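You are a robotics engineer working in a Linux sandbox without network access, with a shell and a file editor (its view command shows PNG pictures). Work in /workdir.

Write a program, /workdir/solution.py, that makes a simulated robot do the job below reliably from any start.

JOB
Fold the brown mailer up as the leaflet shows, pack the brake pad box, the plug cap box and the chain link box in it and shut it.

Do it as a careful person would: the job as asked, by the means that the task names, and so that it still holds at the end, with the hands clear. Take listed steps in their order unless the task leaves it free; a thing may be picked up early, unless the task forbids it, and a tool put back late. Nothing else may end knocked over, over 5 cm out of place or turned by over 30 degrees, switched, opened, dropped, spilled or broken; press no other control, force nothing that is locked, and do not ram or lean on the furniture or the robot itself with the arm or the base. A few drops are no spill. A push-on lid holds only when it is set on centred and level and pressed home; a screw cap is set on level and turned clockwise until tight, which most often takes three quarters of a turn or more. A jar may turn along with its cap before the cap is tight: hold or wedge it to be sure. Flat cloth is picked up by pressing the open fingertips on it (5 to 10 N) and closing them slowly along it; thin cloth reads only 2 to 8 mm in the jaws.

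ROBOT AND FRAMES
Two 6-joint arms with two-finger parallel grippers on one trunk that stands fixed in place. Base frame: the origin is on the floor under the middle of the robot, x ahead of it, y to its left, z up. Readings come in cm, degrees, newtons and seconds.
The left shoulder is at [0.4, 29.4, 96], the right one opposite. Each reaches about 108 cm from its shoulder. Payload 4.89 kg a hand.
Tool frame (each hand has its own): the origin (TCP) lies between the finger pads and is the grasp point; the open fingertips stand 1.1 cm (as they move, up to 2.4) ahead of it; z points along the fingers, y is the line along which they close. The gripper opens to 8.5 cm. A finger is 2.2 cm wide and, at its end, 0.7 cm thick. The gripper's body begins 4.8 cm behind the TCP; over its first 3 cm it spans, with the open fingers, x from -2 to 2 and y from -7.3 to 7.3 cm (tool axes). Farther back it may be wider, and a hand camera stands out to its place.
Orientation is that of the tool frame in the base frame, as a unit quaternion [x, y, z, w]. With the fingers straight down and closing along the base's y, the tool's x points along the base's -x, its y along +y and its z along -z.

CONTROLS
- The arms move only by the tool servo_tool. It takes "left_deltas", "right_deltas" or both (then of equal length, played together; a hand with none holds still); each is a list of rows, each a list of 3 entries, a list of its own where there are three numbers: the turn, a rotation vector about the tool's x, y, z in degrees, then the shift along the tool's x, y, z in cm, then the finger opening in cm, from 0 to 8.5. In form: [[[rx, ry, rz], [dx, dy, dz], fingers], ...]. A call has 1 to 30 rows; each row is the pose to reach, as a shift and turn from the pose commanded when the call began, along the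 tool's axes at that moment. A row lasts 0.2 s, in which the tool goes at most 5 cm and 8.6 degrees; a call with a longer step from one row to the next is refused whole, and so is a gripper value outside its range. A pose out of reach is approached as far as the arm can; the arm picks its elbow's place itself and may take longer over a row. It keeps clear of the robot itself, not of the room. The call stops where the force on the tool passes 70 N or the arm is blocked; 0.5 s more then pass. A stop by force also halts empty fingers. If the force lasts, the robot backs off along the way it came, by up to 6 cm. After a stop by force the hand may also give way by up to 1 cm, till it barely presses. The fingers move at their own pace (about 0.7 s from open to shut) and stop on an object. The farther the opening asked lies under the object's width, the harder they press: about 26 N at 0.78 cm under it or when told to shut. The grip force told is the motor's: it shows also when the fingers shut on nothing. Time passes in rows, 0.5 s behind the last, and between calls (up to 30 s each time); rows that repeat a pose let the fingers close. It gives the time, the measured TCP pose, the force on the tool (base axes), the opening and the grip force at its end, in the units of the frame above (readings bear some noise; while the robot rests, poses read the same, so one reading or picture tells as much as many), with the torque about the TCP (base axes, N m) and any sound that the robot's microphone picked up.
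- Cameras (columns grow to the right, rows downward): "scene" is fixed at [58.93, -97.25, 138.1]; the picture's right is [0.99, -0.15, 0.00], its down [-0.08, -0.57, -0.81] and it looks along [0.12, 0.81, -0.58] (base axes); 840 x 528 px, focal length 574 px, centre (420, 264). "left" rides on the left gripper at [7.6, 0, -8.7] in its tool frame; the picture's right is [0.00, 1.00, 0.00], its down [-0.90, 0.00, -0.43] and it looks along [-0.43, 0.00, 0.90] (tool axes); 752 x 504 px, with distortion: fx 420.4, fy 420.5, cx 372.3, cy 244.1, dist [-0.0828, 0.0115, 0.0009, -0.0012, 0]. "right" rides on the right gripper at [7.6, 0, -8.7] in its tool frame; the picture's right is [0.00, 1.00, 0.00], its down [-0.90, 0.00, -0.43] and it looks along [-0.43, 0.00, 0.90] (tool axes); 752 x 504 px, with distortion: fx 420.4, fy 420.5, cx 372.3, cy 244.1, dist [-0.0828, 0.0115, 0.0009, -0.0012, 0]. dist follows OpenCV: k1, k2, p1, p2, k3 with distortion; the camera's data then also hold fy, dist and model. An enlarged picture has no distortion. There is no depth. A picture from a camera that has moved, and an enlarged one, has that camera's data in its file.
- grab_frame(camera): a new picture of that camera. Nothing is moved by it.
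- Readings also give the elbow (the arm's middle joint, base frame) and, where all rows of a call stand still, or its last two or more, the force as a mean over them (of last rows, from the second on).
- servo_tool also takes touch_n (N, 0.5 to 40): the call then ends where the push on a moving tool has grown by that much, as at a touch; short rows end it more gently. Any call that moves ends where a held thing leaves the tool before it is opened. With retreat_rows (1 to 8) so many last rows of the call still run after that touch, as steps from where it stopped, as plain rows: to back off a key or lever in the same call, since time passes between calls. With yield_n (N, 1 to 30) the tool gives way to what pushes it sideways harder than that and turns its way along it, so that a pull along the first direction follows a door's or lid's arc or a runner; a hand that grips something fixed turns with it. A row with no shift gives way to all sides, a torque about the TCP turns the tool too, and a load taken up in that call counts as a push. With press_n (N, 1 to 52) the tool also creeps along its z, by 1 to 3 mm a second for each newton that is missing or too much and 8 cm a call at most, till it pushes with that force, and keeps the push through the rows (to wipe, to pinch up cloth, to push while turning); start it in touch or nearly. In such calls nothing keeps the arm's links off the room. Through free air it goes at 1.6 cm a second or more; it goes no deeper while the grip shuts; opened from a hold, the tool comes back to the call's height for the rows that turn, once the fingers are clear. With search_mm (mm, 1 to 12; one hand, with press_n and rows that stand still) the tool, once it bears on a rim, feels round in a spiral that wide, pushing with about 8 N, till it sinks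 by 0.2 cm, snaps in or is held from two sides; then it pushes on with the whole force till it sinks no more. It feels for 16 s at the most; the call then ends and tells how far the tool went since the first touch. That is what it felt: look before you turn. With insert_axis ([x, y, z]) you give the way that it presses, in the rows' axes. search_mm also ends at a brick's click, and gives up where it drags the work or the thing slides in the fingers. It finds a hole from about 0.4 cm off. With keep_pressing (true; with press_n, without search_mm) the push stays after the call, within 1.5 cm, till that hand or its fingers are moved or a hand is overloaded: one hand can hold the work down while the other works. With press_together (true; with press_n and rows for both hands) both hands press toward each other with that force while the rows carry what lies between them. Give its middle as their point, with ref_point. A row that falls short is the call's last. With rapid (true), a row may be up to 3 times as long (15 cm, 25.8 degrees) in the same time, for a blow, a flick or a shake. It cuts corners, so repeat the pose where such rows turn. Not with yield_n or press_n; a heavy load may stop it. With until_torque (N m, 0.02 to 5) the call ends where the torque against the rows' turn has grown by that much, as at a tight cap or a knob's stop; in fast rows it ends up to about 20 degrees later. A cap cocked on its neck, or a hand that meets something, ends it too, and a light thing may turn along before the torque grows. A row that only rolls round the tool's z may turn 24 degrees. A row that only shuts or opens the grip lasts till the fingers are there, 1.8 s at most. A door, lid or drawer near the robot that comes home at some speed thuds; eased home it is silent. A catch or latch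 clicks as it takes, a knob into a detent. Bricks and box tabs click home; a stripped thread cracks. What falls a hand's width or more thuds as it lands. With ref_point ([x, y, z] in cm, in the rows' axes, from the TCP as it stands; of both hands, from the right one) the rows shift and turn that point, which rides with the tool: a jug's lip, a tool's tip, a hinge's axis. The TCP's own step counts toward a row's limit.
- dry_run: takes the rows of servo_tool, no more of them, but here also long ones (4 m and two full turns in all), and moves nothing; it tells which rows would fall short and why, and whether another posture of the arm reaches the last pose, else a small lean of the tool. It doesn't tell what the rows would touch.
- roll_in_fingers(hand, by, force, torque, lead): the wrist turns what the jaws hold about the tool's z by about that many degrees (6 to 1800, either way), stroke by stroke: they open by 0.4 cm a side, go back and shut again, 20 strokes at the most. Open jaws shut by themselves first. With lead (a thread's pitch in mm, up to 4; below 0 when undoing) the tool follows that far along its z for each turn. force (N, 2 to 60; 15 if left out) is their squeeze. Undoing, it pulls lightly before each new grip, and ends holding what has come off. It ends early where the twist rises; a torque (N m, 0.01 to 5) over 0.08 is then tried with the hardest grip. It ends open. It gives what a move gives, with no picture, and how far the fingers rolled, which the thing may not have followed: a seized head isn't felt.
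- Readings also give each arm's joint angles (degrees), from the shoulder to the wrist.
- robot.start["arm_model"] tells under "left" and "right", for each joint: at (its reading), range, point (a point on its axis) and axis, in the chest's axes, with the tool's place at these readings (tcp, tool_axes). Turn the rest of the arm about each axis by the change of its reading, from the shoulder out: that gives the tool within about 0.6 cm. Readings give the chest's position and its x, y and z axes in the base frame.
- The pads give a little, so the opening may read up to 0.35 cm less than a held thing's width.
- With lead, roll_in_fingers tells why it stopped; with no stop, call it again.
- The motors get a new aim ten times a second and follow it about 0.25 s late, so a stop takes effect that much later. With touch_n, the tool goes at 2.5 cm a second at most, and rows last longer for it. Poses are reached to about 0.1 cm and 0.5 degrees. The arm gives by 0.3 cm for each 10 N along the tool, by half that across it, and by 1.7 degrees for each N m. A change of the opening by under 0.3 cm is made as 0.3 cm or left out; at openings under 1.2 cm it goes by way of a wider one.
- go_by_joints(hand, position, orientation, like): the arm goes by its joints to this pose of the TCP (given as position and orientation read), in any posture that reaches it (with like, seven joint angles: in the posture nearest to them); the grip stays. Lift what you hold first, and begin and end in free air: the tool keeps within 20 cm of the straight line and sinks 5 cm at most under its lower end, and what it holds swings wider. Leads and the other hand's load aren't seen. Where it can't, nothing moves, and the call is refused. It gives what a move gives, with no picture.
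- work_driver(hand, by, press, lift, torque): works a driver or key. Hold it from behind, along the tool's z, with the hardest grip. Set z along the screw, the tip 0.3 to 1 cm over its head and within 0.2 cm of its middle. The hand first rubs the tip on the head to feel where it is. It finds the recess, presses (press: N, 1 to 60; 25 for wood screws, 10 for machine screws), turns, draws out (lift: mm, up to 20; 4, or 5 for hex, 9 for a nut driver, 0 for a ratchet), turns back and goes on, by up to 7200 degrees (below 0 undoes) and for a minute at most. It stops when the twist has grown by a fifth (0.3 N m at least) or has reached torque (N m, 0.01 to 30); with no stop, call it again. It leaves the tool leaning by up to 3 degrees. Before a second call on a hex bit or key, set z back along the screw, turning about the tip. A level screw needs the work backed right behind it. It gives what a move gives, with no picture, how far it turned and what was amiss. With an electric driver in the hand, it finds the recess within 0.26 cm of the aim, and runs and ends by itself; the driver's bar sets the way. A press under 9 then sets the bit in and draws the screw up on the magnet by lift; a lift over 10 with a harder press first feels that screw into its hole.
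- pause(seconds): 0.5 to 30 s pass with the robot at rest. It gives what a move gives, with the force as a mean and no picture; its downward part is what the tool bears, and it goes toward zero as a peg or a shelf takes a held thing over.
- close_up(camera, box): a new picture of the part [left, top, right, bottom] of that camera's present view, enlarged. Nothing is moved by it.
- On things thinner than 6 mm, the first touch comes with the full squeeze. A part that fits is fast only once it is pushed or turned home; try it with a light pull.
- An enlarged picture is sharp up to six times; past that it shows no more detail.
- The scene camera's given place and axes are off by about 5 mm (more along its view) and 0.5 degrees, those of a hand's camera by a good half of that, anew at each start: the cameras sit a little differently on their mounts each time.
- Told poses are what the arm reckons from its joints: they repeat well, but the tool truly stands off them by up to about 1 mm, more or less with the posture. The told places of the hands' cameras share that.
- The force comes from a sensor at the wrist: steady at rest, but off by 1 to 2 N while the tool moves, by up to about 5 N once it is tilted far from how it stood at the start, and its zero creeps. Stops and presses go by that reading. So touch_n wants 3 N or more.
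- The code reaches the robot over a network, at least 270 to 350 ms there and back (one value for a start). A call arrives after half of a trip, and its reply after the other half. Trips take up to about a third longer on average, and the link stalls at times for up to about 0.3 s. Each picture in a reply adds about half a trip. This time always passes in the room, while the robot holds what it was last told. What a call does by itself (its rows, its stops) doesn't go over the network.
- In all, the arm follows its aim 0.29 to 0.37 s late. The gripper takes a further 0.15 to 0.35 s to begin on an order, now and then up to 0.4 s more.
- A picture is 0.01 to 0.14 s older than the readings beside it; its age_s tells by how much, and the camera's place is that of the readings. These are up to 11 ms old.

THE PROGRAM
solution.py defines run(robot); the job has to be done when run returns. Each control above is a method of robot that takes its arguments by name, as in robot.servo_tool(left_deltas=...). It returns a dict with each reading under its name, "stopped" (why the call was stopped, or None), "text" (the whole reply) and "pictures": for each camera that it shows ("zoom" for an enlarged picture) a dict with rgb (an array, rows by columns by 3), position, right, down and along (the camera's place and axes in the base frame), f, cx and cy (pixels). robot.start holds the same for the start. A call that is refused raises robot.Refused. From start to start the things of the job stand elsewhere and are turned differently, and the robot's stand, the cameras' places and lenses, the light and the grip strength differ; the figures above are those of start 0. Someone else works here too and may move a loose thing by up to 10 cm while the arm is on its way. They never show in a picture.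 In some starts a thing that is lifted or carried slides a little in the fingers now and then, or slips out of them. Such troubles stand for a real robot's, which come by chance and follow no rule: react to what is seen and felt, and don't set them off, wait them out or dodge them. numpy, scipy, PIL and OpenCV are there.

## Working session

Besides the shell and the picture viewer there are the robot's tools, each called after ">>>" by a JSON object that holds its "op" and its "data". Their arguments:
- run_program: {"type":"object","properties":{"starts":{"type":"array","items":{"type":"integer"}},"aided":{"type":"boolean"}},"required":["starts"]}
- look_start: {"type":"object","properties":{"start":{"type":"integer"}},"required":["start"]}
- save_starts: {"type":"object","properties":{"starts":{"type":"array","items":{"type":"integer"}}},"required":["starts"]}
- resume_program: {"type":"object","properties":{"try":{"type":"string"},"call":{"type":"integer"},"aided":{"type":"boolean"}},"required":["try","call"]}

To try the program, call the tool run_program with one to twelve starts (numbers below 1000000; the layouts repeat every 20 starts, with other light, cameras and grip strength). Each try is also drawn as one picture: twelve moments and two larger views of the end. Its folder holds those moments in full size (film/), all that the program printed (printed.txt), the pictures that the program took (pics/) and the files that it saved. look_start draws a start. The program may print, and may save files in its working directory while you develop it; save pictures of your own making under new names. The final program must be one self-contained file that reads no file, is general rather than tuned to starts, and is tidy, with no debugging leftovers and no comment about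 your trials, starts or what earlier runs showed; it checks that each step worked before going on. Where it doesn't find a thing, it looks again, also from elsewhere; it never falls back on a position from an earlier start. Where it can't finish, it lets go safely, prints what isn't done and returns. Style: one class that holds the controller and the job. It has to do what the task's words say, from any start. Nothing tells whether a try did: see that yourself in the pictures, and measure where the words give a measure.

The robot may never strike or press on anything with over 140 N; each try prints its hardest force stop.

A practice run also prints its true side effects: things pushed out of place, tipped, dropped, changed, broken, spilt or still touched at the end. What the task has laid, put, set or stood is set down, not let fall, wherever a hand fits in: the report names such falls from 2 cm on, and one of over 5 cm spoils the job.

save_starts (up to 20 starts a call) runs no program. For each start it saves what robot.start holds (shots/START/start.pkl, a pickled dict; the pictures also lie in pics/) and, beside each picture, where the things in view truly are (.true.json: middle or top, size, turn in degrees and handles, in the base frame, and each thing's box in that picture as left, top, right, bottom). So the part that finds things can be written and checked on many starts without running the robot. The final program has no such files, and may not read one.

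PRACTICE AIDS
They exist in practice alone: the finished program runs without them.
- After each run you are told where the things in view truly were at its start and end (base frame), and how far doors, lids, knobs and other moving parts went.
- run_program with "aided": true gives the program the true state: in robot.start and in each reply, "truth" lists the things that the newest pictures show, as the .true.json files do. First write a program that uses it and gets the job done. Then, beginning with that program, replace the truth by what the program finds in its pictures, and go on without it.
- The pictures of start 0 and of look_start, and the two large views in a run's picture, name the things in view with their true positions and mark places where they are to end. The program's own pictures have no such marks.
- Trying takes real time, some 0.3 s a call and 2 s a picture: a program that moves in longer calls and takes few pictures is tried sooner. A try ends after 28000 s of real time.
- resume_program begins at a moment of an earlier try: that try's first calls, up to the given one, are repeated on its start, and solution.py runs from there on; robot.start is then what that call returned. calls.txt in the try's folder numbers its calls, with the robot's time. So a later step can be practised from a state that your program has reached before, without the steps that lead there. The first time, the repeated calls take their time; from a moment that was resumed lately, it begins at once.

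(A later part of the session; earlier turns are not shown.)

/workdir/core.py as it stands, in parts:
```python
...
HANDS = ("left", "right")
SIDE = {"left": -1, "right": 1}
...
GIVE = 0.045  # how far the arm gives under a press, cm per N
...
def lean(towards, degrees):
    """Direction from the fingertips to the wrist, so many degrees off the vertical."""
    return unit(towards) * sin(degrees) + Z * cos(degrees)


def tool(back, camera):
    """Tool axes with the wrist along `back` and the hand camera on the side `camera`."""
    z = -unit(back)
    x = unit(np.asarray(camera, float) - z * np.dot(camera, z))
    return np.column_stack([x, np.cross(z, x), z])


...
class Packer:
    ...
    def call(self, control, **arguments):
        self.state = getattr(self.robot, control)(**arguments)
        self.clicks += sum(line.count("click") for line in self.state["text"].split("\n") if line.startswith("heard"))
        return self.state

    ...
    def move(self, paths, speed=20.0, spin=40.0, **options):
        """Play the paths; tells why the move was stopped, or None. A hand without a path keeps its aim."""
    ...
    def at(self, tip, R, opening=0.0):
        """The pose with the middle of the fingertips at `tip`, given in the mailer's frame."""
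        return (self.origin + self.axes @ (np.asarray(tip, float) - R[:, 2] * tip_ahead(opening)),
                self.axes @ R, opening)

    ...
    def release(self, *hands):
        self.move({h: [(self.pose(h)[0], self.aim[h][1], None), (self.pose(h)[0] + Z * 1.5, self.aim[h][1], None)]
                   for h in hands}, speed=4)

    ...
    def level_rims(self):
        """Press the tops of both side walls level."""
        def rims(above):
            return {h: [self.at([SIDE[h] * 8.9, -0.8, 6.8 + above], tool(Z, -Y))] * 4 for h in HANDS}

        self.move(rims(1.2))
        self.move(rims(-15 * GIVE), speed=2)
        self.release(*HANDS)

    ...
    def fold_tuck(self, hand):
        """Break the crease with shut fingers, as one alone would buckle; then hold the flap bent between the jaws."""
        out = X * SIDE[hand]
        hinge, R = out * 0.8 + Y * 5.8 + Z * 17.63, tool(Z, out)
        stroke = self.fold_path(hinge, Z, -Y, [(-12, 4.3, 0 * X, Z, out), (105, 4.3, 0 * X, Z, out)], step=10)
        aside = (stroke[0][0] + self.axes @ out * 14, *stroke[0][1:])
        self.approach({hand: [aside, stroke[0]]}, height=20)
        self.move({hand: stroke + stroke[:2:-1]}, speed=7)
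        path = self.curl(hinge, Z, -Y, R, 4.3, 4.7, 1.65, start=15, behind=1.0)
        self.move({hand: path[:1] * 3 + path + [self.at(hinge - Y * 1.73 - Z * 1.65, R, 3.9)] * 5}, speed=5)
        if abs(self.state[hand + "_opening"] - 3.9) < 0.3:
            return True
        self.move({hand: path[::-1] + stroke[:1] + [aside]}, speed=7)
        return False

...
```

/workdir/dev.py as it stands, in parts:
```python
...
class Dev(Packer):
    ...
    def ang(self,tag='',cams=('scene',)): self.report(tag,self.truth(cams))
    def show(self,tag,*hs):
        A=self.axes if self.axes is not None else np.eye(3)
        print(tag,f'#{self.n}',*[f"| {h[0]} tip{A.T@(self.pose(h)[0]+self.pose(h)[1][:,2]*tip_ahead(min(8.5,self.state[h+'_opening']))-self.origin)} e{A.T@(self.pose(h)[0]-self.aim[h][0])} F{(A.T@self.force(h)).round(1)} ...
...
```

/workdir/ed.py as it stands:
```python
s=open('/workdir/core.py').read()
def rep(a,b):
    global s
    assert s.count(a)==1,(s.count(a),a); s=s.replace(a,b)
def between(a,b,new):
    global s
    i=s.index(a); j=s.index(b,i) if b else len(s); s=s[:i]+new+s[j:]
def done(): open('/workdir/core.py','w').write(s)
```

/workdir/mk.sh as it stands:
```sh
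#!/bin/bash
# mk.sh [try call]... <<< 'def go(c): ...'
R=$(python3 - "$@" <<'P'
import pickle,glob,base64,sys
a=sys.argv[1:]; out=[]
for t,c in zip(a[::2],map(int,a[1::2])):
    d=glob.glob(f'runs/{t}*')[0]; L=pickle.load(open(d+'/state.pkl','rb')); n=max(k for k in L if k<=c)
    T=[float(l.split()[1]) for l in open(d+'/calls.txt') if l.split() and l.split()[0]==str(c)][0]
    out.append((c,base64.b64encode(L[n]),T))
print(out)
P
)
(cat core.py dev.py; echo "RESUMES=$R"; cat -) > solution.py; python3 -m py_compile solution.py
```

>>> {"op": "run_program", "data": {"starts": [212,140,143,147], "aided": true}}

```text
start 212: the program ran to its end; ended at 698 s after 240 calls; force stops 0; side effects: none; picture: runs/060_start212/film.png
truly, at the start (base frame, cm): brown mailer middle [75.5, 3.9, 74.1], turned -70.0 degrees; brake pad box middle [71.3, 46.9, 74.8], turned 102.0 degrees; brown mailer inside top [75.9, 4.0, 74.3], turned -70.0 degrees; plug cap box middle [77.9, -25.6, 74.8], turned 86.0 degrees; chain link box middle [70.6, -17.8, 74.8], turned -137.0 degrees; brown mailer right front ear middle [71.1, -9.9, 74.1], turned to -0.0 degrees (shut 90.0, open 0.0); brown mailer left inner wall middle [68.9, 22.5, 74.1], turned to 0.0 degrees (shut 90.0, open 0.0); brown mailer left wall top middle [70.1, 19.1, 74.1], turned to 0.0 degrees (shut 90.0, open 0.0); brown mailer right inner wall middle [82.1, -14.7, 74.1], turned to 0.0 degrees (shut 90.0, open 0.0); brown mailer left outer wall middle [71.3, 15.8, 74.1], turned to -0.0 degrees (shut 90.0, open 0.0); brown mailer right wall top middle [81.0, -11.4, 74.1], turned to 0.0 degrees (shut 90.0, open 0.0); brown mailer left front ear middle [63.4, 11.8, 74.1], turned to -0.0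 degrees (shut 90.0, open 0.0); brown mailer right outer wall middle [79.8, -8.0, 74.1], turned to -0.0 degrees (shut 90.0, open 0.0); brown mailer front wall middle [67.2, 0.9, 74.1], turned to 0.0 degrees (shut 90.0, open 0.0); brown mailer left back ear middle [79.9, 17.7, 74.1], turned to 0.0 degrees (shut 90.0, open 0.0); brown mailer right back ear middle [87.6, -4.0, 74.1], turned to 0.0 degrees (shut 90.0, open 0.0)
truly, at the end (base frame, cm): brown mailer middle [70.8, -0.1, 74.1], turned -90.0 degrees; brake pad box middle [71.1, 2.1, 75.1], turned -180.0 degrees; brown mailer inside top [71.2, -0.1, 74.3], turned -90.0 degrees; plug cap box middle [70.9, -3.3, 75.1], turned 0.0 degrees; chain link box middle [70.9, 1.6, 76.8], turned 180.0 degrees; brown mailer right wall top middle [70.8, -9.1, 80.7], turned to 84.1 degrees (shut 90.0, open 0.0); brown mailer left wall top middle [70.8, 8.9, 80.7], turned to 81.4 degrees (shut 90.0, open 0.0)
truly, parts that move: brown mailer right front ear turns from 90 (shut) to 0 (open) degrees: -0 at the start, -60.1 to 168.6 on the way, 89.5 at the end; brown mailer left inner wall turns from 90 (shut) to 0 (open) degrees: 0 at the start, 0 to 110.5 on the way, 97.9 at the end; brown mailer left wall top turns from 90 (shut) to 0 (open) degrees: 0 at the start, -0.6 to 90 on the way, 81.4 at the end; brown mailer right inner wall turns from 90 (shut) to 0 (open) degrees: 0 at the start, 0 to 108.7 on the way, 95.2 at the end; brown mailer left outer wall turns from 90 (shut) to 0 (open) degrees: -0 at the start, -0 to 90.4 on the way, 89.6 at the end; brown mailer right wall top turns from 90 (shut) to 0 (open) degrees: 0 at the start, 0 to 99.2 on the way, 84.1 at the end; brown mailer left front ear turns from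 90 (shut) to 0 (open) degrees: -0 at the start, -60.1 to 168.7 on the way, 89.5 at the end; brown mailer right outer wall turns from 90 (shut) to 0 (open) degrees: -0 at the start, -0 to 90.2 on the way, 89.6 at the end

start 140: the program ran to its end; ended at 742 s after 260 calls; force stops 0; side effects: none; picture: runs/060_start140/film.png
truly, at the start (base frame, cm): brown mailer middle [69.5, -22.0, 74.1], turned -84.0 degrees; brake pad box middle [76.5, 21.7, 74.8], turned -166.0 degrees; brown mailer inside top [69.9, -22.0, 74.3], turned -84.0 degrees; plug cap box middle [84.8, -41.6, 74.8], turned 152.0 degrees; chain link box middle [70.9, -52.4, 74.8], turned 132.0 degrees; brown mailer left inner wall middle [67.4, -2.4, 74.1], turned to 0.0 degrees (shut 90.0, open 0.0); brown mailer left wall top middle [67.8, -5.9, 74.1], turned to 0.0 degrees (shut 90.0, open 0.0); brown mailer left outer wall middle [68.2, -9.5, 74.1], turned to -0.0 degrees (shut 90.0, open 0.0); brown mailer right front ear middle [62.1, -34.4, 74.1], turned to -0.0 degrees (shut 90.0, open 0.0); brown mailer left front ear middle [59.6, -11.5, 74.1], turned to -0.0 degrees (shut 90.0, open 0.0); brown mailer right inner wall middle [71.7, -41.6, 74.1], turned to 0.0 degrees (shut 90.0, open 0.0); brown mailer right wall top middle [71.3, -38.1, 74.1], turned to 0.0 degrees (shut 90.0, open 0.0); brown mailer right outer wall middle [70.9, -34.5, 74.1], turned to -0.0 degrees (shut 90.0, open 0.0); brown mailer left back ear middle [77.0, -9.6, 74.1], turned to 0.0 degrees (shut 90.0, open 0.0); brown mailer front wall middle [60.7, -23.0, 74.1], turned to 0.0 degrees (shut 90.0, open 0.0); brown mailer left lid wing middle [86.0, -9.5, 74.1], turned to 0.0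 degrees (shut 90.0, open 0.0)
truly, at the end (base frame, cm): brown mailer middle [66.2, 0.1, 74.1], turned -90.0 degrees; brake pad box middle [66.3, 2.1, 75.1], turned -180.0 degrees; brown mailer inside top [66.6, 0.1, 74.3], turned -90.0 degrees; plug cap box middle [66.0, -3.0, 75.1], turned 180.0 degrees; chain link box middle [66.0, 2.1, 76.8], turned -180.0 degrees; brown mailer left wall top middle [66.2, 9.1, 80.7], turned to 82.7 degrees (shut 90.0, open 0.0); brown mailer right wall top middle [66.3, -9.0, 80.7], turned to 83.7 degrees (shut 90.0, open 0.0); brown mailer left outer wall middle [66.2, 9.4, 77.4], turned to 89.6 degrees (shut 90.0, open 0.0); brown mailer right outer wall middle [66.3, -9.3, 77.4], turned to 89.6 degrees (shut 90.0, open 0.0); brown mailer left inner wall middle [66.2, 8.7, 77.5], turned to 96.6 degrees (shut 90.0, open 0.0)
truly, parts that move: brown mailer left inner wall turns from 90 (shut) to 0 (open) degrees: 0 at the start, 0 to 109.7 on the way, 96.6 at the end; brown mailer left wall top turns from 90 (shut) to 0 (open) degrees: 0 at the start, -0.8 to 88.9 on the way, 82.7 at the end; brown mailer left outer wall turns from 90 (shut) to 0 (open) degrees: -0 at the start, -0 to 90.4 on the way, 89.6 at the end; brown mailer right front ear turns from 90 (shut) to 0 (open) degrees: -0 at the start, -60 to 166.8 on the way, 89.5 at the end; brown mailer left front ear turns from 90 (shut) to 0 (open) degrees: -0 at the start, -60 to 165.6 on the way, 89.5 at the end; brown mailer right inner wall turns from 90 (shut) to 0 (open) degrees: 0 at the start, 0 to 107.9 on the way, 95.6 at the end; brown mailer right wall top turns from 90 (shut) to 0 (open) degrees: 0 at the start, 0 to 99.4 on the way, 83.7 at the end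; brown mailer right outer wall turns from 90 (shut) to 0 (open) degrees: -0 at the start, -0 to 90.3 on the way, 89.6 at the end

start 143: the program ran to its end; ended at 693 s after 240 calls; force stops 0; side effects: none; picture: runs/060_start143/film.png
truly, at the start (base frame, cm): brown mailer middle [74.2, -2.4, 74.1], turned -96.0 degrees; brake pad box middle [87.7, 17.4, 74.8], turned 177.0 degrees; brown mailer inside top [74.6, -2.4, 74.3], turned -96.0 degrees; plug cap box middle [69.0, -43.0, 74.8], turned 94.0 degrees; chain link box middle [88.6, -26.0, 74.8], turned 97.0 degrees; brown mailer left inner wall middle [76.3, 17.2, 74.1], turned to 0.0 degrees (shut 90.0, open 0.0); brown mailer left wall top middle [75.9, 13.7, 74.1], turned to 0.0 degrees (shut 90.0, open 0.0); brown mailer left front ear middle [66.7, 10.0, 74.1], turned to -0.0 degrees (shut 90.0, open 0.0); brown mailer left outer wall middle [75.5, 10.2, 74.1], turned to -0.0 degrees (shut 90.0, open 0.0); brown mailer right inner wall middle [72.1, -22.0, 74.1], turned to 0.0 degrees (shut 90.0, open 0.0); brown mailer right wall top middle [72.5, -18.5, 74.1], turned to 0.0 degrees (shut 90.0, open 0.0); brown mailer right front ear middle [64.3, -12.9, 74.1], turned to -0.0 degrees (shut 90.0, open 0.0); brown mailer left back ear middle [84.1, 8.2, 74.1], turned to 0.0 degrees (shut 90.0, open 0.0); brown mailer right outer wall middle [72.9, -14.9, 74.1], turned to -0.0 degrees (shut 90.0, open 0.0); brown mailer front wall middle [65.4, -1.4, 74.1], turned to 0.0 degrees (shut 90.0, open 0.0); brown mailer left lid wing middle [92.9, 6.3, 74.1], turned to 0.0 degrees (shut 90.0, open 0.0)
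truly, at the end (base frame, cm): brown mailer middle [66.2, -0.1, 74.1], turned -90.0 degrees; brake pad box middle [65.9, 2.5, 75.1], turned 180.0 degrees; brown mailer inside top [66.6, -0.1, 74.3], turned -90.0 degrees; plug cap box middle [65.8, -3.2, 75.1], turned 180.0 degrees; chain link box middle [65.9, 2.0, 76.8], turned -1.0 degrees; brown mailer right wall top middle [66.3, -9.1, 80.7], turned to 85.5 degrees (shut 90.0, open 0.0); brown mailer left wall top middle [66.2, 8.9, 80.7], turned to 81.1 degrees (shut 90.0, open 0.0); brown mailer right outer wall middle [66.3, -9.4, 77.4], turned to 89.6 degrees (shut 90.0, open 0.0); brown mailer left outer wall middle [66.2, 9.3, 77.4], turned to 89.6 degrees (shut 90.0, open 0.0)
truly, parts that move: brown mailer left inner wall turns from 90 (shut) to 0 (open) degrees: 0 at the start, 0 to 110.1 on the way, 98.2 at the end; brown mailer left wall top turns from 90 (shut) to 0 (open) degrees: 0 at the start, -0.5 to 88.4 on the way, 81.1 at the end; brown mailer left front ear turns from 90 (shut) to 0 (open) degrees: -0 at the start, -62.3 to 168.1 on the way, 89.5 at the end; brown mailer left outer wall turns from 90 (shut) to 0 (open) degrees: -0 at the start, -0 to 90.4 on the way, 89.6 at the end; brown mailer right inner wall turns from 90 (shut) to 0 (open) degrees: 0 at the start, 0 to 108.6 on the way, 93.9 at the end; brown mailer right wall top turns from 90 (shut) to 0 (open) degrees: 0 at the start, 0 to 99.3 on the way, 85.5 at the end; brown mailer right front ear turns from 90 (shut) to 0 (open) degrees: -0 at the start, -62.3 to 168.2 on the way, 89.5 at the end; brown mailer left back ear turns from 90 (shut) to 0 (open) degrees: 0 at the start, -31.5 to 172 on the way, 89.5 at the end

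start 147: the program ran to its end; ended at 675 s after 241 calls; force stops 0; side effects: none; picture: runs/060_start147/film.png
truly, at the start (base frame, cm): brown mailer middle [76.2, -3.5, 74.1], turned -55.0 degrees; brake pad box middle [93.7, 36.3, 74.8], turned 123.0 degrees; brown mailer inside top [76.5, -3.3, 74.3], turned -55.0 degrees; plug cap box middle [72.7, -27.9, 74.8], turned 140.0 degrees; chain link box middle [101.1, -21.9, 74.8], turned -175.0 degrees; brown mailer right front ear middle [75.6, -18.0, 74.1], turned to -0.0 degrees (shut 90.0, open 0.0); brown mailer left inner wall middle [64.8, 12.6, 74.1], turned to 0.0 degrees (shut 90.0, open 0.0); brown mailer front wall middle [68.9, -8.6, 74.1], turned to 0.0 degrees (shut 90.0, open 0.0); brown mailer left wall top middle [66.9, 9.7, 74.1], turned to 0.0 degrees (shut 90.0, open 0.0); brown mailer left back ear middle [76.7, 10.9, 74.1], turned to 0.0 degrees (shut 90.0, open 0.0); brown mailer left outer wall middle [68.9, 6.8, 74.1], turned to -0.0 degrees (shut 90.0, open 0.0); brown mailer right outer wall middle [83.4, -13.8, 74.1], turned to -0.0 degrees (shut 90.0, open 0.0); brown mailer right wall top middle [85.5, -16.8, 74.1], turned to 0.0 degrees (shut 90.0, open 0.0); brown mailer left lid wing middle [84.5, 15.3, 74.1], turned to 0.0 degrees (shut 90.0, open 0.0); brown mailer right inner wall middle [87.5, -19.7, 74.1], turned to 0.0 degrees (shut 90.0, open 0.0); brown mailer left front ear middle [62.4, 0.9, 74.1], turned to -0.0 degrees (shut 90.0, open 0.0)
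truly, at the end (base frame, cm): brown mailer middle [70.8, 0.0, 74.1], turned -90.0 degrees; brake pad box middle [70.9, 2.4, 75.1], turned 179.0 degrees; brown mailer inside top [71.2, 0.0, 74.3], turned -90.0 degrees; plug cap box middle [70.8, -3.2, 75.1], turned 180.0 degrees; chain link box middle [70.9, 2.0, 76.8], turned 180.0 degrees; brown mailer left wall top middle [70.8, 9.0, 80.7], turned to 80.3 degrees (shut 90.0, open 0.0); brown mailer right wall top middle [70.9, -9.0, 80.7], turned to 82.2 degrees (shut 90.0, open 0.0)
truly, parts that move: brown mailer right front ear turns from 90 (shut) to 0 (open) degrees: -0 at the start, -59.4 to 170.3 on the way, 89.5 at the end; brown mailer left inner wall turns from 90 (shut) to 0 (open) degrees: 0 at the start, 0 to 110.5 on the way, 99 at the end; brown mailer front wall turns from 90 (shut) to 0 (open) degrees: 0 at the start, 0 to 155.9 on the way, 89.2 at the end; brown mailer left wall top turns from 90 (shut) to 0 (open) degrees: 0 at the start, -0.6 to 88.6 on the way, 80.3 at the end; brown mailer left back ear turns from 90 (shut) to 0 (open) degrees: 0 at the start, -32.4 to 172 on the way, 89.5 at the end; brown mailer left outer wall turns from 90 (shut) to 0 (open) degrees: -0 at the start, -0 to 90.4 on the way, 89.7 at the end; brown mailer right outer wall turns from 90 (shut) to 0 (open) degrees: -0 at the start, -0 to 90.2 on the way, 89.6 at the end; brown mailer right wall top turns from 90 (shut) to 0 (open) degrees: 0 at the start, 0 to 99.3 on the way, 82.2 at the end
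```

```bash
cd /workdir && for d in runs/060*; do echo == $d; cut -c1-170 $d/log.txt; grep -E ' (level_rims|fold_tuck|fold_wing) ' $d/trace.txt | grep -v '\[level\|\[fold'; done
```

```text
== runs/060_start140
   >> 133 roll_side_wall heard: click, click
   >> 142 roll_side_wall heard: click, click
  [level_rims ] #150 lBE=90 lFE=90 lI=96 lO=90 lT=83 rFE=90 rI=96 rO=90 rT=84 pose [ 66.7    0.   -89.69] tilt 0 off [0.  0.3] 0.3
   slide (array([0.  , 0.35, 3.5 ]), 0.8637492914700832)
   find_tray  159 [ 66.84   0.06 -89.5 ]
   slide (array([0.  , 0.13, 1.  ]), 0.9596231256986901)
   find_tray  175 [ 66.9   -0.12 -90.  ]
   >> 190 carry stopped in row 20 (right hand): the held thing left the tool; the commanded pose is now the measured one
   slide (array([0.  , 0.15, 1.  ]), 0.8896194571499566)
   find_tray  207 [ 66.9   -0.06 -90.  ]
   find_tray  218 [ 67.03  -0.06 -89.75]
  [leave_wing right] #235 B=90 lI=96 lW=172 lO=90 lT=83 rI=96 rW=97 rO=90 rT=84 pose [ 66.6    0.1  -89.08] tilt 0 off [-0.1  0.2] 0.9
  [fold_tuck right] #240 B=90 F=90 lI=96 lW=172 lO=90 lT=83 rI=96 rW=97 rT=84 Tuck=113 pose [ 66.6   0.  -90. ] tilt 0 off [0.  0.2] 0.0
   fold_tuck right 240 1.0
  [leave_wing left] #244 B=90 lI=97 lW=104 lO=90 lT=83 rI=96 rW=96 rO=90 rT=84 Tuck=113 pose [ 66.6    0.1  -89.69] tilt 0 off [-0.1  0.2] 0.3
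  [square_wing left] #248 B=90 lI=97 lW=97 lO=90 lT=83 Lid=2 rI=96 rW=96 rO=90 rT=84 Tuck=113 pose [ 66.6    0.1  -89.69] tilt 0 off [-0.1  0.2] 0.3
  [back_up left] #252 B=90 F=90 lI=97 lW=97 lO=90 lT=83 rI=96 rW=96 rT=84 Tuck=113 pose [ 66.5   0.  -89. ] tilt 0 off [0.  0.1] 1.0
  [shut_lid right] #255 B=91 F=89 lI=97 lW=97 lO=90 lT=83 Lid=90 rFE=90 rW=96 rT=84 Tuck=90 pose [ 66.2   0.1 -90. ] tilt 0 off [-0.1 -0.2] 0.0
The mailer is folded, packed and shut.
147 level_rims |l F[0.  0.2 0.6] e g0.0 |r F[ 0.3 -0.2  0. ] e g0.0
148 level_rims |l F[ 0.6 -3.4 16.5] e g0.0 |r F[ 0.3 -2.4 13.9] e g0.0
224 fold_wing |l F[-1.8 -1.7 -0.9] e g3.64
225 fold_wing |l F[-2.9 -1.4 -1.2] e g3.64
229 fold_wing |r F[ 3.2 -1.5  2.6] e g3.64
230 fold_wing |r F[ 5.5 -0.1  3.3] e g3.67
236 fold_tuck |r F[ 0.8 -0.3  0.3] e g0.0
237 fold_tuck |r F[ 0.3 -0.   0.4] e g0.0
238 fold_tuck |r F[ 0.6 -0.5  0. ] e g0.0
239 fold_tuck |r F[1.9 4.2 3.8] e g3.81
   fold_tuck right 240 1.0
== runs/060_start143
   >> 129 roll_side_wall heard: click, click
   >> 138 roll_side_wall heard: click, click
  [level_rims ] #146 lFE=90 lI=98 lO=90 lT=81 rBE=90 rFE=90 rI=94 rO=90 rT=86 pose [ 66.8   -0.1  -89.69] tilt 0 off [0.1 0.3] 0.3
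   slide (array([0. , 0.2, 2. ]), 0.8672198864056414)
   find_tray  155 [ 67.25   0.   -90.  ]
   slide (array([0.05, 0.42, 0.  ]), 0.8353301908521326)
   find_tray  171 [ 67.06  -0.31 -89.5 ]
   slide (array([0. , 0.2, 2.5]), 0.8620341661754435)
   find_tray  187 [ 67.13  -0.25 -89.5 ]
   find_tray  198 [ 67.25  -0.12 -89.5 ]
  [leave_wing right] #216 B=90 lI=98 lW=172 lO=90 lT=81 rI=94 rW=98 rO=90 rT=86 pose [ 66.7   -0.1  -89.39] tilt 0 off [0.1 0.2] 0.6
  [fold_tuck right] #221 B=90 F=90 lI=98 lW=172 lO=90 lT=81 rI=94 rW=98 rT=86 Tuck=115 pose [ 66.7  -0.1 -90. ] tilt 0 off [0.1 0.2] 0.0
   fold_tuck right 221 1.0
  [leave_wing left] #225 B=90 lI=98 lW=104 lO=90 lT=81 rI=94 rW=98 rO=90 rT=86 Tuck=114 pose [ 66.8   -0.1  -89.69] tilt 0 off [0.1 0.3] 0.3
  [square_wing left] #229 B=90 lI=98 lW=95 lO=90 lT=81 rI=94 rW=98 rO=90 rT=86 Tuck=114 pose [ 66.8   -0.1  -89.69] tilt 0 off [0.1 0.3] 0.3
  [back_up left] #232 B=90 F=90 lI=98 lW=95 lO=90 lT=81 rI=94 rW=98 rT=86 Tuck=114 pose [ 66.6  -0.1 -89. ] tilt 0 off [0.1 0.1] 1.0
  [shut_lid right] #235 B=91 F=89 lI=98 lW=95 lO=90 lT=81 Lid=90 rFE=90 rW=98 rT=86 Tuck=89 pose [ 66.2  -0.1 -90. ] tilt 0 off [ 0.1 -0.3] 0.0
The mailer is folded, packed and shut.
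143 level_rims |l F[-0.4 -0.1  0.4] e g0.0 |r F[-0.7  0.3  0. ] e g0.0
144 level_rims |l F[-0.  -2.1 16.8] e g0.0 |r F[-0.1 -2.5 15. ] e g0.0
204 fold_wing |l F[ 1.1 -1.4 -0.3] e g3.68
205 fold_wing |l F[-0.1 -1.7 -0.4] e g3.68
209 fold_wing |r F[-1.7  0.8  0.4] e g3.63
210 fold_wing |r F[1.  2.2 0.6] e g3.68
217 fold_tuck |r F[-0.4  0.4 -0.2] e g0.0
218 fold_tuck |r F[0.2 0.4 0. ] e g0.0
219 fold_tuck |r F[0.  0.2 0. ] e g0.0
220 fold_tuck |r F[-1.4  4.4  1. ] e g3.8
   fold_tuck right 221 1.0
== runs/060_start147
   >> 130 roll_side_wall heard: click, click
   >> 139 roll_side_wall heard: click, click
  [level_rims ] #147 lBE=90 lFE=90 lI=99 lO=90 lT=80 rFE=90 rI=97 rO=90 rT=82 pose [ 71.3    0.   -89.69] tilt 0 off [0.   0.35] 0.3
   slide (array([0.4 , 0.18, 8.  ]), 0.7632428032190961)
   find_tray  156 [ 71.26  -0.31 -89.75]
   slide (array([ 0.05, -0.25, -1.5 ]), 0.9799663782892029)
   find_tray  172 [ 71.08  -0.19 -89.  ]
   slide (array([ 0.05, -0.18,  2.  ]), 0.8865691042344876)
   find_tray  188 [ 71.08   0.25 -89.75]
   find_tray  199 [ 71.08   0.13 -89.5 ]
  [leave_wing right] #217 B=90 lBE=90 lI=99 lW=172 lO=90 lT=80 rW=97 rO=90 rT=82 pose [ 71.3    0.   -89.08] tilt 0 off [0.   0.35] 0.9
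  [fold_tuck right] #222 B=90 F=90 lBE=90 lI=99 lW=172 lO=90 lT=80 rW=97 rT=82 Tuck=114 pose [ 71.3   0.  -89. ] tilt 0 off [0.   0.35] 1.0
   fold_tuck right 222 1.0
  [leave_wing left] #226 B=90 lBE=90 lI=99 lW=104 lO=90 lT=80 rI=97 rW=97 rT=82 Tuck=113 pose [ 71.3   0.  -89. ] tilt 0 off [0.   0.35] 1.0
  [square_wing left] #230 B=90 lBE=90 lI=99 lW=96 lO=90 lT=80 rI=97 rW=97 rT=82 Tuck=112 pose [ 71.3   0.  -89. ] tilt 0 off [0.   0.35] 1.0
  [back_up left] #233 B=90 F=90 lBE=90 lI=99 lW=96 lO=90 lT=80 rI=97 rW=97 Tuck=114 pose [ 71.2   0.  -89. ] tilt 0 off [0.   0.25] 1.0
  [shut_lid right] #236 B=91 F=89 lBE=90 lI=99 lW=96 lO=90 lT=80 Lid=90 rW=97 rT=82 Tuck=90 pose [ 70.8   0.  -90. ] tilt 0 off [ 0.   -0.15] 0.0
The mailer is folded, packed and shut.
144 level_rims |l F[0.  0.3 0. ] e g0.0 |r F[-0.1  0.9  0.6] e g0.0
145 level_rims |l F[ 0.4 -1.7 13.3] e g0.0 |r F[-0.3 -1.9 13.4] e g0.0
205 fold_wing |l F[ 1.6 -0.5  1.3] e g3.59
206 fold_wing |l F[ 0.5 -0.6  1.8] e g3.63
211 fold_wing |r F[ 2.1  4.5 -3.5] e g3.63
212 fold_wing |r F[ 5.6  6.  -3.2] e g3.67
218 fold_tuck |r F[0.1 0.4 0.2] e g0.0
219 fold_tuck |r F[0.2 0.9 0. ] e g0.0
220 fold_tuck |r F[-0.1  0.3  0.3] e g0.0
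221 fold_tuck |r F[0.5 3.  2.5] e g3.93
   fold_tuck right 222 1.0
== runs/060_start212
   >> 129 roll_side_wall heard: click, click
   >> 138 roll_side_wall heard: click, click
  [level_rims ] #146 lBE=90 lFE=90 lI=98 lO=90 lT=81 rFE=90 rI=96 rO=90 rT=84 pose [ 71.3    0.   -89.69] tilt 0 off [0.  0.3] 0.3
   slide (array([ 0.1 , -0.28,  1.5 ]), 0.8729101877534753)
   find_tray  155 [ 71.13  -0.19 -90.  ]
   slide (array([ 0.  , -0.23,  0.5 ]), 0.9392025734622825)
   find_tray  171 [ 71.25  -0.19 -89.5 ]
   slide (array([ 0.05, -0.05,  2.  ]), 0.8906884403009909)
   find_tray  187 [ 71.25   0.25 -90.  ]
   find_tray  198 [ 71.06   0.13 -90.5 ]
  [leave_wing right] #216 B=90 lI=98 lW=172 lO=90 lT=81 rI=95 rW=96 rO=90 rT=84 pose [ 71.2  -0.1 -90. ] tilt 0 off [0.1 0.2] 0.0
  [fold_tuck right] #221 B=90 F=90 lI=98 lW=172 lO=90 lT=81 rI=95 rW=96 rT=84 Tuck=114 pose [ 71.3  -0.1 -90. ] tilt 0 off [0.1 0.3] 0.0
   fold_tuck right 221 1.0
  [leave_wing left] #225 B=90 lI=98 lW=104 lO=90 lT=81 Lid=2 rI=95 rW=96 rO=90 rT=84 Tuck=113 pose [ 71.3   -0.1  -89.69] tilt 0 off [0.1 0.3] 0.3
  [square_wing left] #229 B=90 lI=98 lW=94 lO=90 lT=81 Lid=2 rI=95 rW=96 rO=90 rT=84 Tuck=113 pose [ 71.3   -0.1  -89.69] tilt 0 off [0.1 0.3] 0.3
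  [back_up left] #232 B=90 F=90 lI=98 lW=94 lO=90 lT=81 rI=95 rW=96 rT=84 Tuck=114 pose [ 71.1  -0.1 -89. ] tilt 0 off [0.1 0.1] 1.0
  [shut_lid right] #235 B=91 F=89 lI=98 lW=94 lO=90 lT=81 Lid=90 rFE=90 rW=96 rT=84 Tuck=90 pose [ 70.8  -0.1 -90. ] tilt 0 off [ 0.1 -0.2] 0.0
The mailer is folded, packed and shut.
143 level_rims |l F[ 0.7 -0.   0. ] e g0.0 |r F[ 0.2 -0.7  0.2] e g0.0
144 level_rims |l F[ 1.  -0.4 14.8] e g0.0 |r F[-0.1 -1.5 13.9] e g0.0
204 fold_wing |l F[-0.3 -0.6  0.3] e g3.61
205 fold_wing |l F[-1.3 -1.2  1.7] e g3.61
209 fold_wing |r F[ 1.5 -3.6  1.1] e g3.64
210 fold_wing |r F[ 3.3 -3.4  1.8] e g3.67
217 fold_tuck |r F[ 1.1 -0.7  0. ] e g0.0
218 fold_tuck |r F[ 0.9 -1.   0.5] e g0.0
219 fold_tuck |r F[ 0.6 -0.8  0.4] e g0.0
220 fold_tuck |r F[0.4 2.5 3.1] e g3.84
   fold_tuck right 221 1.0
```

```bash
cd /workdir && python3 - <<'E'
from ed import *
rep('if abs(self.state[hand + "_opening"] - 3.9) < 0.3:','if self.state[hand + "_opening"] < 4.2:  # a buckled or jammed finger reads wider')
done()
E
./mk.sh 060_start212 142 <<'E'
def go(c):
    c.ang('start')
    for x,tilt,F in ((8.45,0,10),(8.45,0,14),(8.45,0,18),(8.45,0,22),(8.45,0,26)):
        def rims(above):
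            return {h: [c.at([SIDE[h] * x, -0.8, 6.8 + above], tool(lean(-X*SIDE[h],tilt), -Y))] * 4 for h in HANDS}
        c.move(rims(1.2))
        c.move(rims(-F * GIVE), speed=2); c.show(f'{x} {tilt} {F}'); c.ang('  on')
        c.release(*HANDS); c.ang('  off')
    c.call('pause',seconds=30); c.ang('later')
E
```

```text
(no output)
```

>>> {"op": "resume_program", "data": {"try": "060_start212", "call": 142, "aided": true}}

```text
start 212: the program ran to its end; ended at 517 s after 28 calls; force stops 0; side effects: none; picture: runs/061_start212/film.png
truly, at the start (base frame, cm): brown mailer middle [75.5, 3.9, 74.1], turned -70.0 degrees; brake pad box middle [71.3, 46.9, 74.8], turned 102.0 degrees; brown mailer inside top [75.9, 4.0, 74.3], turned -70.0 degrees; plug cap box middle [77.9, -25.6, 74.8], turned 86.0 degrees; chain link box middle [70.6, -17.8, 74.8], turned -137.0 degrees; brown mailer right front ear middle [71.1, -9.9, 74.1], turned to -0.0 degrees (shut 90.0, open 0.0); brown mailer left inner wall middle [68.9, 22.5, 74.1], turned to 0.0 degrees (shut 90.0, open 0.0); brown mailer left wall top middle [70.1, 19.1, 74.1], turned to 0.0 degrees (shut 90.0, open 0.0); brown mailer right inner wall middle [82.1, -14.7, 74.1], turned to 0.0 degrees (shut 90.0, open 0.0); brown mailer left outer wall middle [71.3, 15.8, 74.1], turned to -0.0 degrees (shut 90.0, open 0.0); brown mailer right wall top middle [81.0, -11.4, 74.1], turned to 0.0 degrees (shut 90.0, open 0.0); brown mailer left front ear middle [63.4, 11.8, 74.1], turned to -0.0 degrees (shut 90.0, open 0.0); brown mailer right outer wall middle [79.8, -8.0, 74.1], turned to -0.0 degrees (shut 90.0, open 0.0); brown mailer front wall middle [67.2, 0.9, 74.1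], turned to 0.0 degrees (shut 90.0, open 0.0); brown mailer left back ear middle [79.9, 17.7, 74.1], turned to 0.0 degrees (shut 90.0, open 0.0); brown mailer right back ear middle [87.6, -4.0, 74.1], turned to 0.0 degrees (shut 90.0, open 0.0)
truly, at the end (base frame, cm): brown mailer middle [71.3, 0.0, 74.1], turned -90.0 degrees; brake pad box middle [71.3, 46.9, 74.8], turned 102.0 degrees; brown mailer inside top [71.7, 0.0, 74.3], turned -90.0 degrees; plug cap box middle [78.8, -35.0, 74.8], turned 0.0 degrees; brown mailer left wall top middle [71.3, 9.0, 80.6], turned to 93.3 degrees (shut 90.0, open 0.0); brown mailer right wall top middle [71.3, -9.0, 80.6], turned to 93.0 degrees (shut 90.0, open 0.0); brown mailer left inner wall middle [71.3, 8.6, 77.4], turned to 86.1 degrees (shut 90.0, open 0.0); brown mailer left outer wall middle [71.3, 9.3, 77.4], turned to 89.6 degrees (shut 90.0, open 0.0); brown mailer right inner wall middle [71.3, -8.7, 77.4], turned to 86.4 degrees (shut 90.0, open 0.0); brown mailer left lid wing middle [77.0, 10.6, 86.2], turned to 1.3 degrees (shut 90.0, open 0.0); brown mailer right outer wall middle [71.3, -9.4, 77.4], turned to 89.6 degrees (shut 90.0, open 0.0); brown mailer right lid wing middle [77.2, -10.6, 86.2], turned to -0.0 degrees (shut 90.0, open 0.0); brown mailer left front ear middle [68.1, 9.0, 77.3], turned to 89.5 degrees (shut 90.0, open 0.0); brown mailer right front ear middle [68.2, -9.0, 77.3], turned to 89.5 degrees (shut 90.0, open 0.0); brown mailer left back ear middle [74.4, 9.0, 77.3], turned to 89.5 degrees (shut 90.0, open 0.0); brown mailer right back ear middle [74.5, -9.0, 77.3], turned to 89.5 degrees (shut 90.0, open 0.0)
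truly, parts that move: brown mailer right front ear turns from 90 (shut) to 0 (open) degrees: -0 at the start, -60.1 to 168.6 on the way, 89.5 at the end; brown mailer left inner wall turns from 90 (shut) to 0 (open) degrees: 0 at the start, 0 to 110.5 on the way, 86.1 at the end; brown mailer left wall top turns from 90 (shut) to 0 (open) degrees: 0 at the start, -0.6 to 94.4 on the way, 93.3 at the end; brown mailer right inner wall turns from 90 (shut) to 0 (open) degrees: 0 at the start, 0 to 108.7 on the way, 86.4 at the end; brown mailer left outer wall turns from 90 (shut) to 0 (open) degrees: -0 at the start, -0 to 90.4 on the way, 89.6 at the end; brown mailer right wall top turns from 90 (shut) to 0 (open) degrees: 0 at the start, 0 to 99.2 on the way, 93 at the end; brown mailer left front ear turns from 90 (shut) to 0 (open) degrees: -0 at the start, -60.1 to 168.7 on the way, 89.5 at the end; brown mailer right outer wall turns from 90 (shut) to 0 (open) degrees: -0 at the start, -0 to 90.4 on the way, 89.6 at the end
```

```bash
cd /workdir && cat runs/061*/log.txt | cut -c1-200 | sed -E 's/ [lr][BF]E=90//g; s/pose.*tilt 0//'
```

```text
  [start] #143 lI=98 lO=90 lT=81 rI=99 rO=90 rT=80  off [0.  0.3] 0.3
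8.45 0 10 #145 | l tip[-8.45 -0.77  6.82] e[0.   0.02 0.47] F[ 0.6 -3.7 12.1] g0.0 | r tip[ 8.42 -0.79  6.76] e[-0.03  0.01  0.41] F[ 0.6 -2.1  9.6] g0.0
  [  on] #146 lI=98 lO=90 lT=81 rI=99 rO=90 rT=80  off [0.  0.3] 0.3
  [  off] #148 lI=98 lO=90 lT=81 rI=99 rO=90 rT=81  off [0.  0.3] 0.3
8.45 0 14 #150 | l tip[-8.43 -0.73  6.83] e[0.02 0.06 0.66] F[ 0.2 -2.9 14.1] g0.0 | r tip[ 8.41 -0.79  6.77] e[-0.04 -0.    0.6 ] F[-0.7 -1.4 11.8] g0.0
  [  on] #151 lI=98 lO=90 lT=81 rI=98 rO=90 rT=81  off [0.  0.3] 0.0
  [  off] #153 lI=98 lO=90 lT=81 rI=98 rO=90 rT=81  off [0.  0.3] 0.0
8.45 0 18 #155 | l tip[-8.41 -0.69  6.77] e[0.04 0.1  0.78] F[ 1.1 -0.4 16.5] g0.0 | r tip[ 8.39 -0.77  6.68] e[-0.06  0.02  0.69] F[-1.7 -1.6 13.8] g0.0
  [  on] #156 lI=94 lO=90 lT=86 rI=93 rO=90 rT=87  off [0.  0.3] 0.0
  [  off] #158 lI=94 lO=90 lT=86 rI=92 rO=90 rT=87  off [0.  0.3] 0.0
8.45 0 22 #160 | l tip[-8.38 -0.75  6.68] e[0.07 0.04 0.87] F[ 1.7 -4.5 18.7] g0.0 | r tip[ 8.37 -0.81  6.61] e[-0.08 -0.01  0.8 ] F[-0.2 -3.4 16.4] g0.0
  [  on] #161 lI=86 lO=90 lT=94 rI=88 rO=90 rT=92  off [0.  0.3] 0.0
  [  off] #163 lI=86 lO=90 lT=93 rI=88 rO=90 rT=91  off [0.  0.3] 0.0
8.45 0 26 #165 | l tip[-8.4  -0.71  6.72] e[0.05 0.07 1.09] F[ 1.3 -3.  22.5] g0.0 | r tip[ 8.38 -0.8   6.64] e[-0.07 -0.    1.01] F[ 1.2 -4.3 19.5] g0.0
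  [  on] #166 lI=86 lO=90 lT=94 rI=86 rO=90 rT=94  off [0.  0.3] 0.0
  [  off] #168 lI=86 lO=90 lT=93 rI=86 rO=90 rT=93  off [0.  0.3] 0.0
  [later] #170 lI=86 lO=90 lT=93 rI=86 rO=90 rT=93  off [0.  0.3] 0.0
```

```bash
cd /workdir && python3 - <<'E'
from ed import *
rep('''        """Press the tops of both side walls level."""''','''        """Press both inner walls fully down, so that the tops of the side walls lie level."""''')
rep('[SIDE[h] * 8.9, -0.8, 6.8 + above]','[SIDE[h] * 8.45, -0.8, 6.8 + above]')
rep('rims(-15 * GIVE)','rims(-23 * GIVE)')
done()
E
cp core.py core_v6.py; cp core.py solution.py; python3 -m py_compile solution.py; python3 -m pyflakes solution.py 2>/dev/null; diff core_v5.py solution.py; awk 'length>130' solution.py | wc -l
```

```text
784,785c784,785
<     def curl(self, hinge, flat, rise, R, radius, gap, depth, start=0.0):
<         """One finger pushes a flap over square; then the jaws slide on, the other finger backing the panel."""
---
>     def curl(self, hinge, flat, rise, R, radius, gap, depth, start=0.0, behind=0.22):
>         """One finger pushes a flap over square; then the jaws slide on, the other finger `behind` the panel."""
792,793c792,793
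<         return path + [self.at(hinge - flat * d + rise * (gap / 2 - behind), R, gap)
<                        for behind, d in ((0.57, 0.7), (0.22, 1.7), (0.22, depth))]
---
>         return path + [self.at(hinge - flat * d + rise * (gap / 2 - behind - slack), R, gap)
>                        for slack, d in ((0.35, 0.7), (0, 1.7), (0, depth))]
826a827,835
>     def level_rims(self):
>         """Press both inner walls fully down, so that the tops of the side walls lie level."""
>         def rims(above):
>             return {h: [self.at([SIDE[h] * 8.45, -0.8, 6.8 + above], tool(Z, -Y))] * 4 for h in HANDS}
> 
>         self.move(rims(1.2))
>         self.move(rims(-23 * GIVE), speed=2)
>         self.release(*HANDS)
> 
869,875c878,887
<         hinge = X * SIDE[hand] * 0.8 + Y * 5.8 + Z * 17.63
<         path = self.curl(hinge, Z, -Y, tool(Z, X * SIDE[hand]), 4.3, 3.9, 1.65, start=-12)
<         p, R, g = path[0]
<         self.approach({hand: [(p + self.axes @ X * SIDE[hand] * 14, R, g), path[0]]}, height=20)
<         free = self.force(hand)
<         self.move({hand: path}, speed=5)
<         if np.linalg.norm(self.force(hand) - free) > 2:
---
>         """Break the crease with shut fingers, as one alone would buckle; then hold the flap bent between the jaws."""
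>         out = X * SIDE[hand]
>         hinge, R = out * 0.8 + Y * 5.8 + Z * 17.63, tool(Z, out)
>         stroke = self.fold_path(hinge, Z, -Y, [(-12, 4.3, 0 * X, Z, out), (105, 4.3, 0 * X, Z, out)], step=10)
>         aside = (stroke[0][0] + self.axes @ out * 14, *stroke[0][1:])
>         self.approach({hand: [aside, stroke[0]]}, height=20)
>         self.move({hand: stroke + stroke[:2:-1]}, speed=7)
>         path = self.curl(hinge, Z, -Y, R, 4.3, 4.7, 1.65, start=15, behind=1.0)
>         self.move({hand: path[:1] * 3 + path + [self.at(hinge - Y * 1.73 - Z * 1.65, R, 3.9)] * 5}, speed=5)
>         if self.state[hand + "_opening"] < 4.2:  # a buckled or jammed finger reads wider
877c889
<         self.move({hand: path[::-1] + [(p + self.axes @ X * SIDE[hand] * 14, R, g)]}, speed=5)
---
>         self.move({hand: path[::-1] + stroke[:1] + [aside]}, speed=7)
879a892,900
>     def square_wing(self, hand):
>         """Nudge the wing outward, since a long pinch leaves it bent past square."""
>         out = X * SIDE[hand]
>         R = tool(lean(0.1 * out - Y, 48), -Y)
>         *way_in, nudge = [self.at(out * x + Y * y + Z * 11.3, R) for x, y in ((17, -3), (3.5, -3), (3.5, 2.2), (5.9, 2.2))]
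>         self.move({hand: way_in})
>         self.move({hand: [nudge] * 3 + way_in[-1:]}, speed=5)
>         self.move({hand: way_in[-2::-1]})
> 
881c902
<         """Set a fingertip behind the back wall, so that the box cannot slide away from the push on the tuck."""
---
>         """Set a fingertip behind the back wall against the push on the tuck; it brings back a tray that has slid."""
884,887c905,908
<         tip = out * 2.5 + Y * (5.8 + tip_extent(R, -Y)) + Z * 2.8
<         self.move({hand: [self.at(tip + out * 14 + Y * 3 + Z * 6, R), self.at(tip + out * 9 + Y * 2.5, R),
<                           self.at(tip + Y * 2, R)]})
<         self.move({hand: [self.at(tip, R)]}, speed=2)
---
>         tip = out * 1.5 + Y * (5.8 + tip_extent(R, -Y)) + Z * 2.8
>         self.move({hand: [self.at(tip + out * 15 + Y * 4.5 + Z * 6, R), self.at(tip + out * 11 + Y * 4.5, R),
>                           self.at(tip + Y * 4.5, R)]})
>         self.move({hand: [self.at(tip, R)]}, speed=3)
956a978
>         self.level_rims()
973a996
>         self.square_wing("left")
1
```

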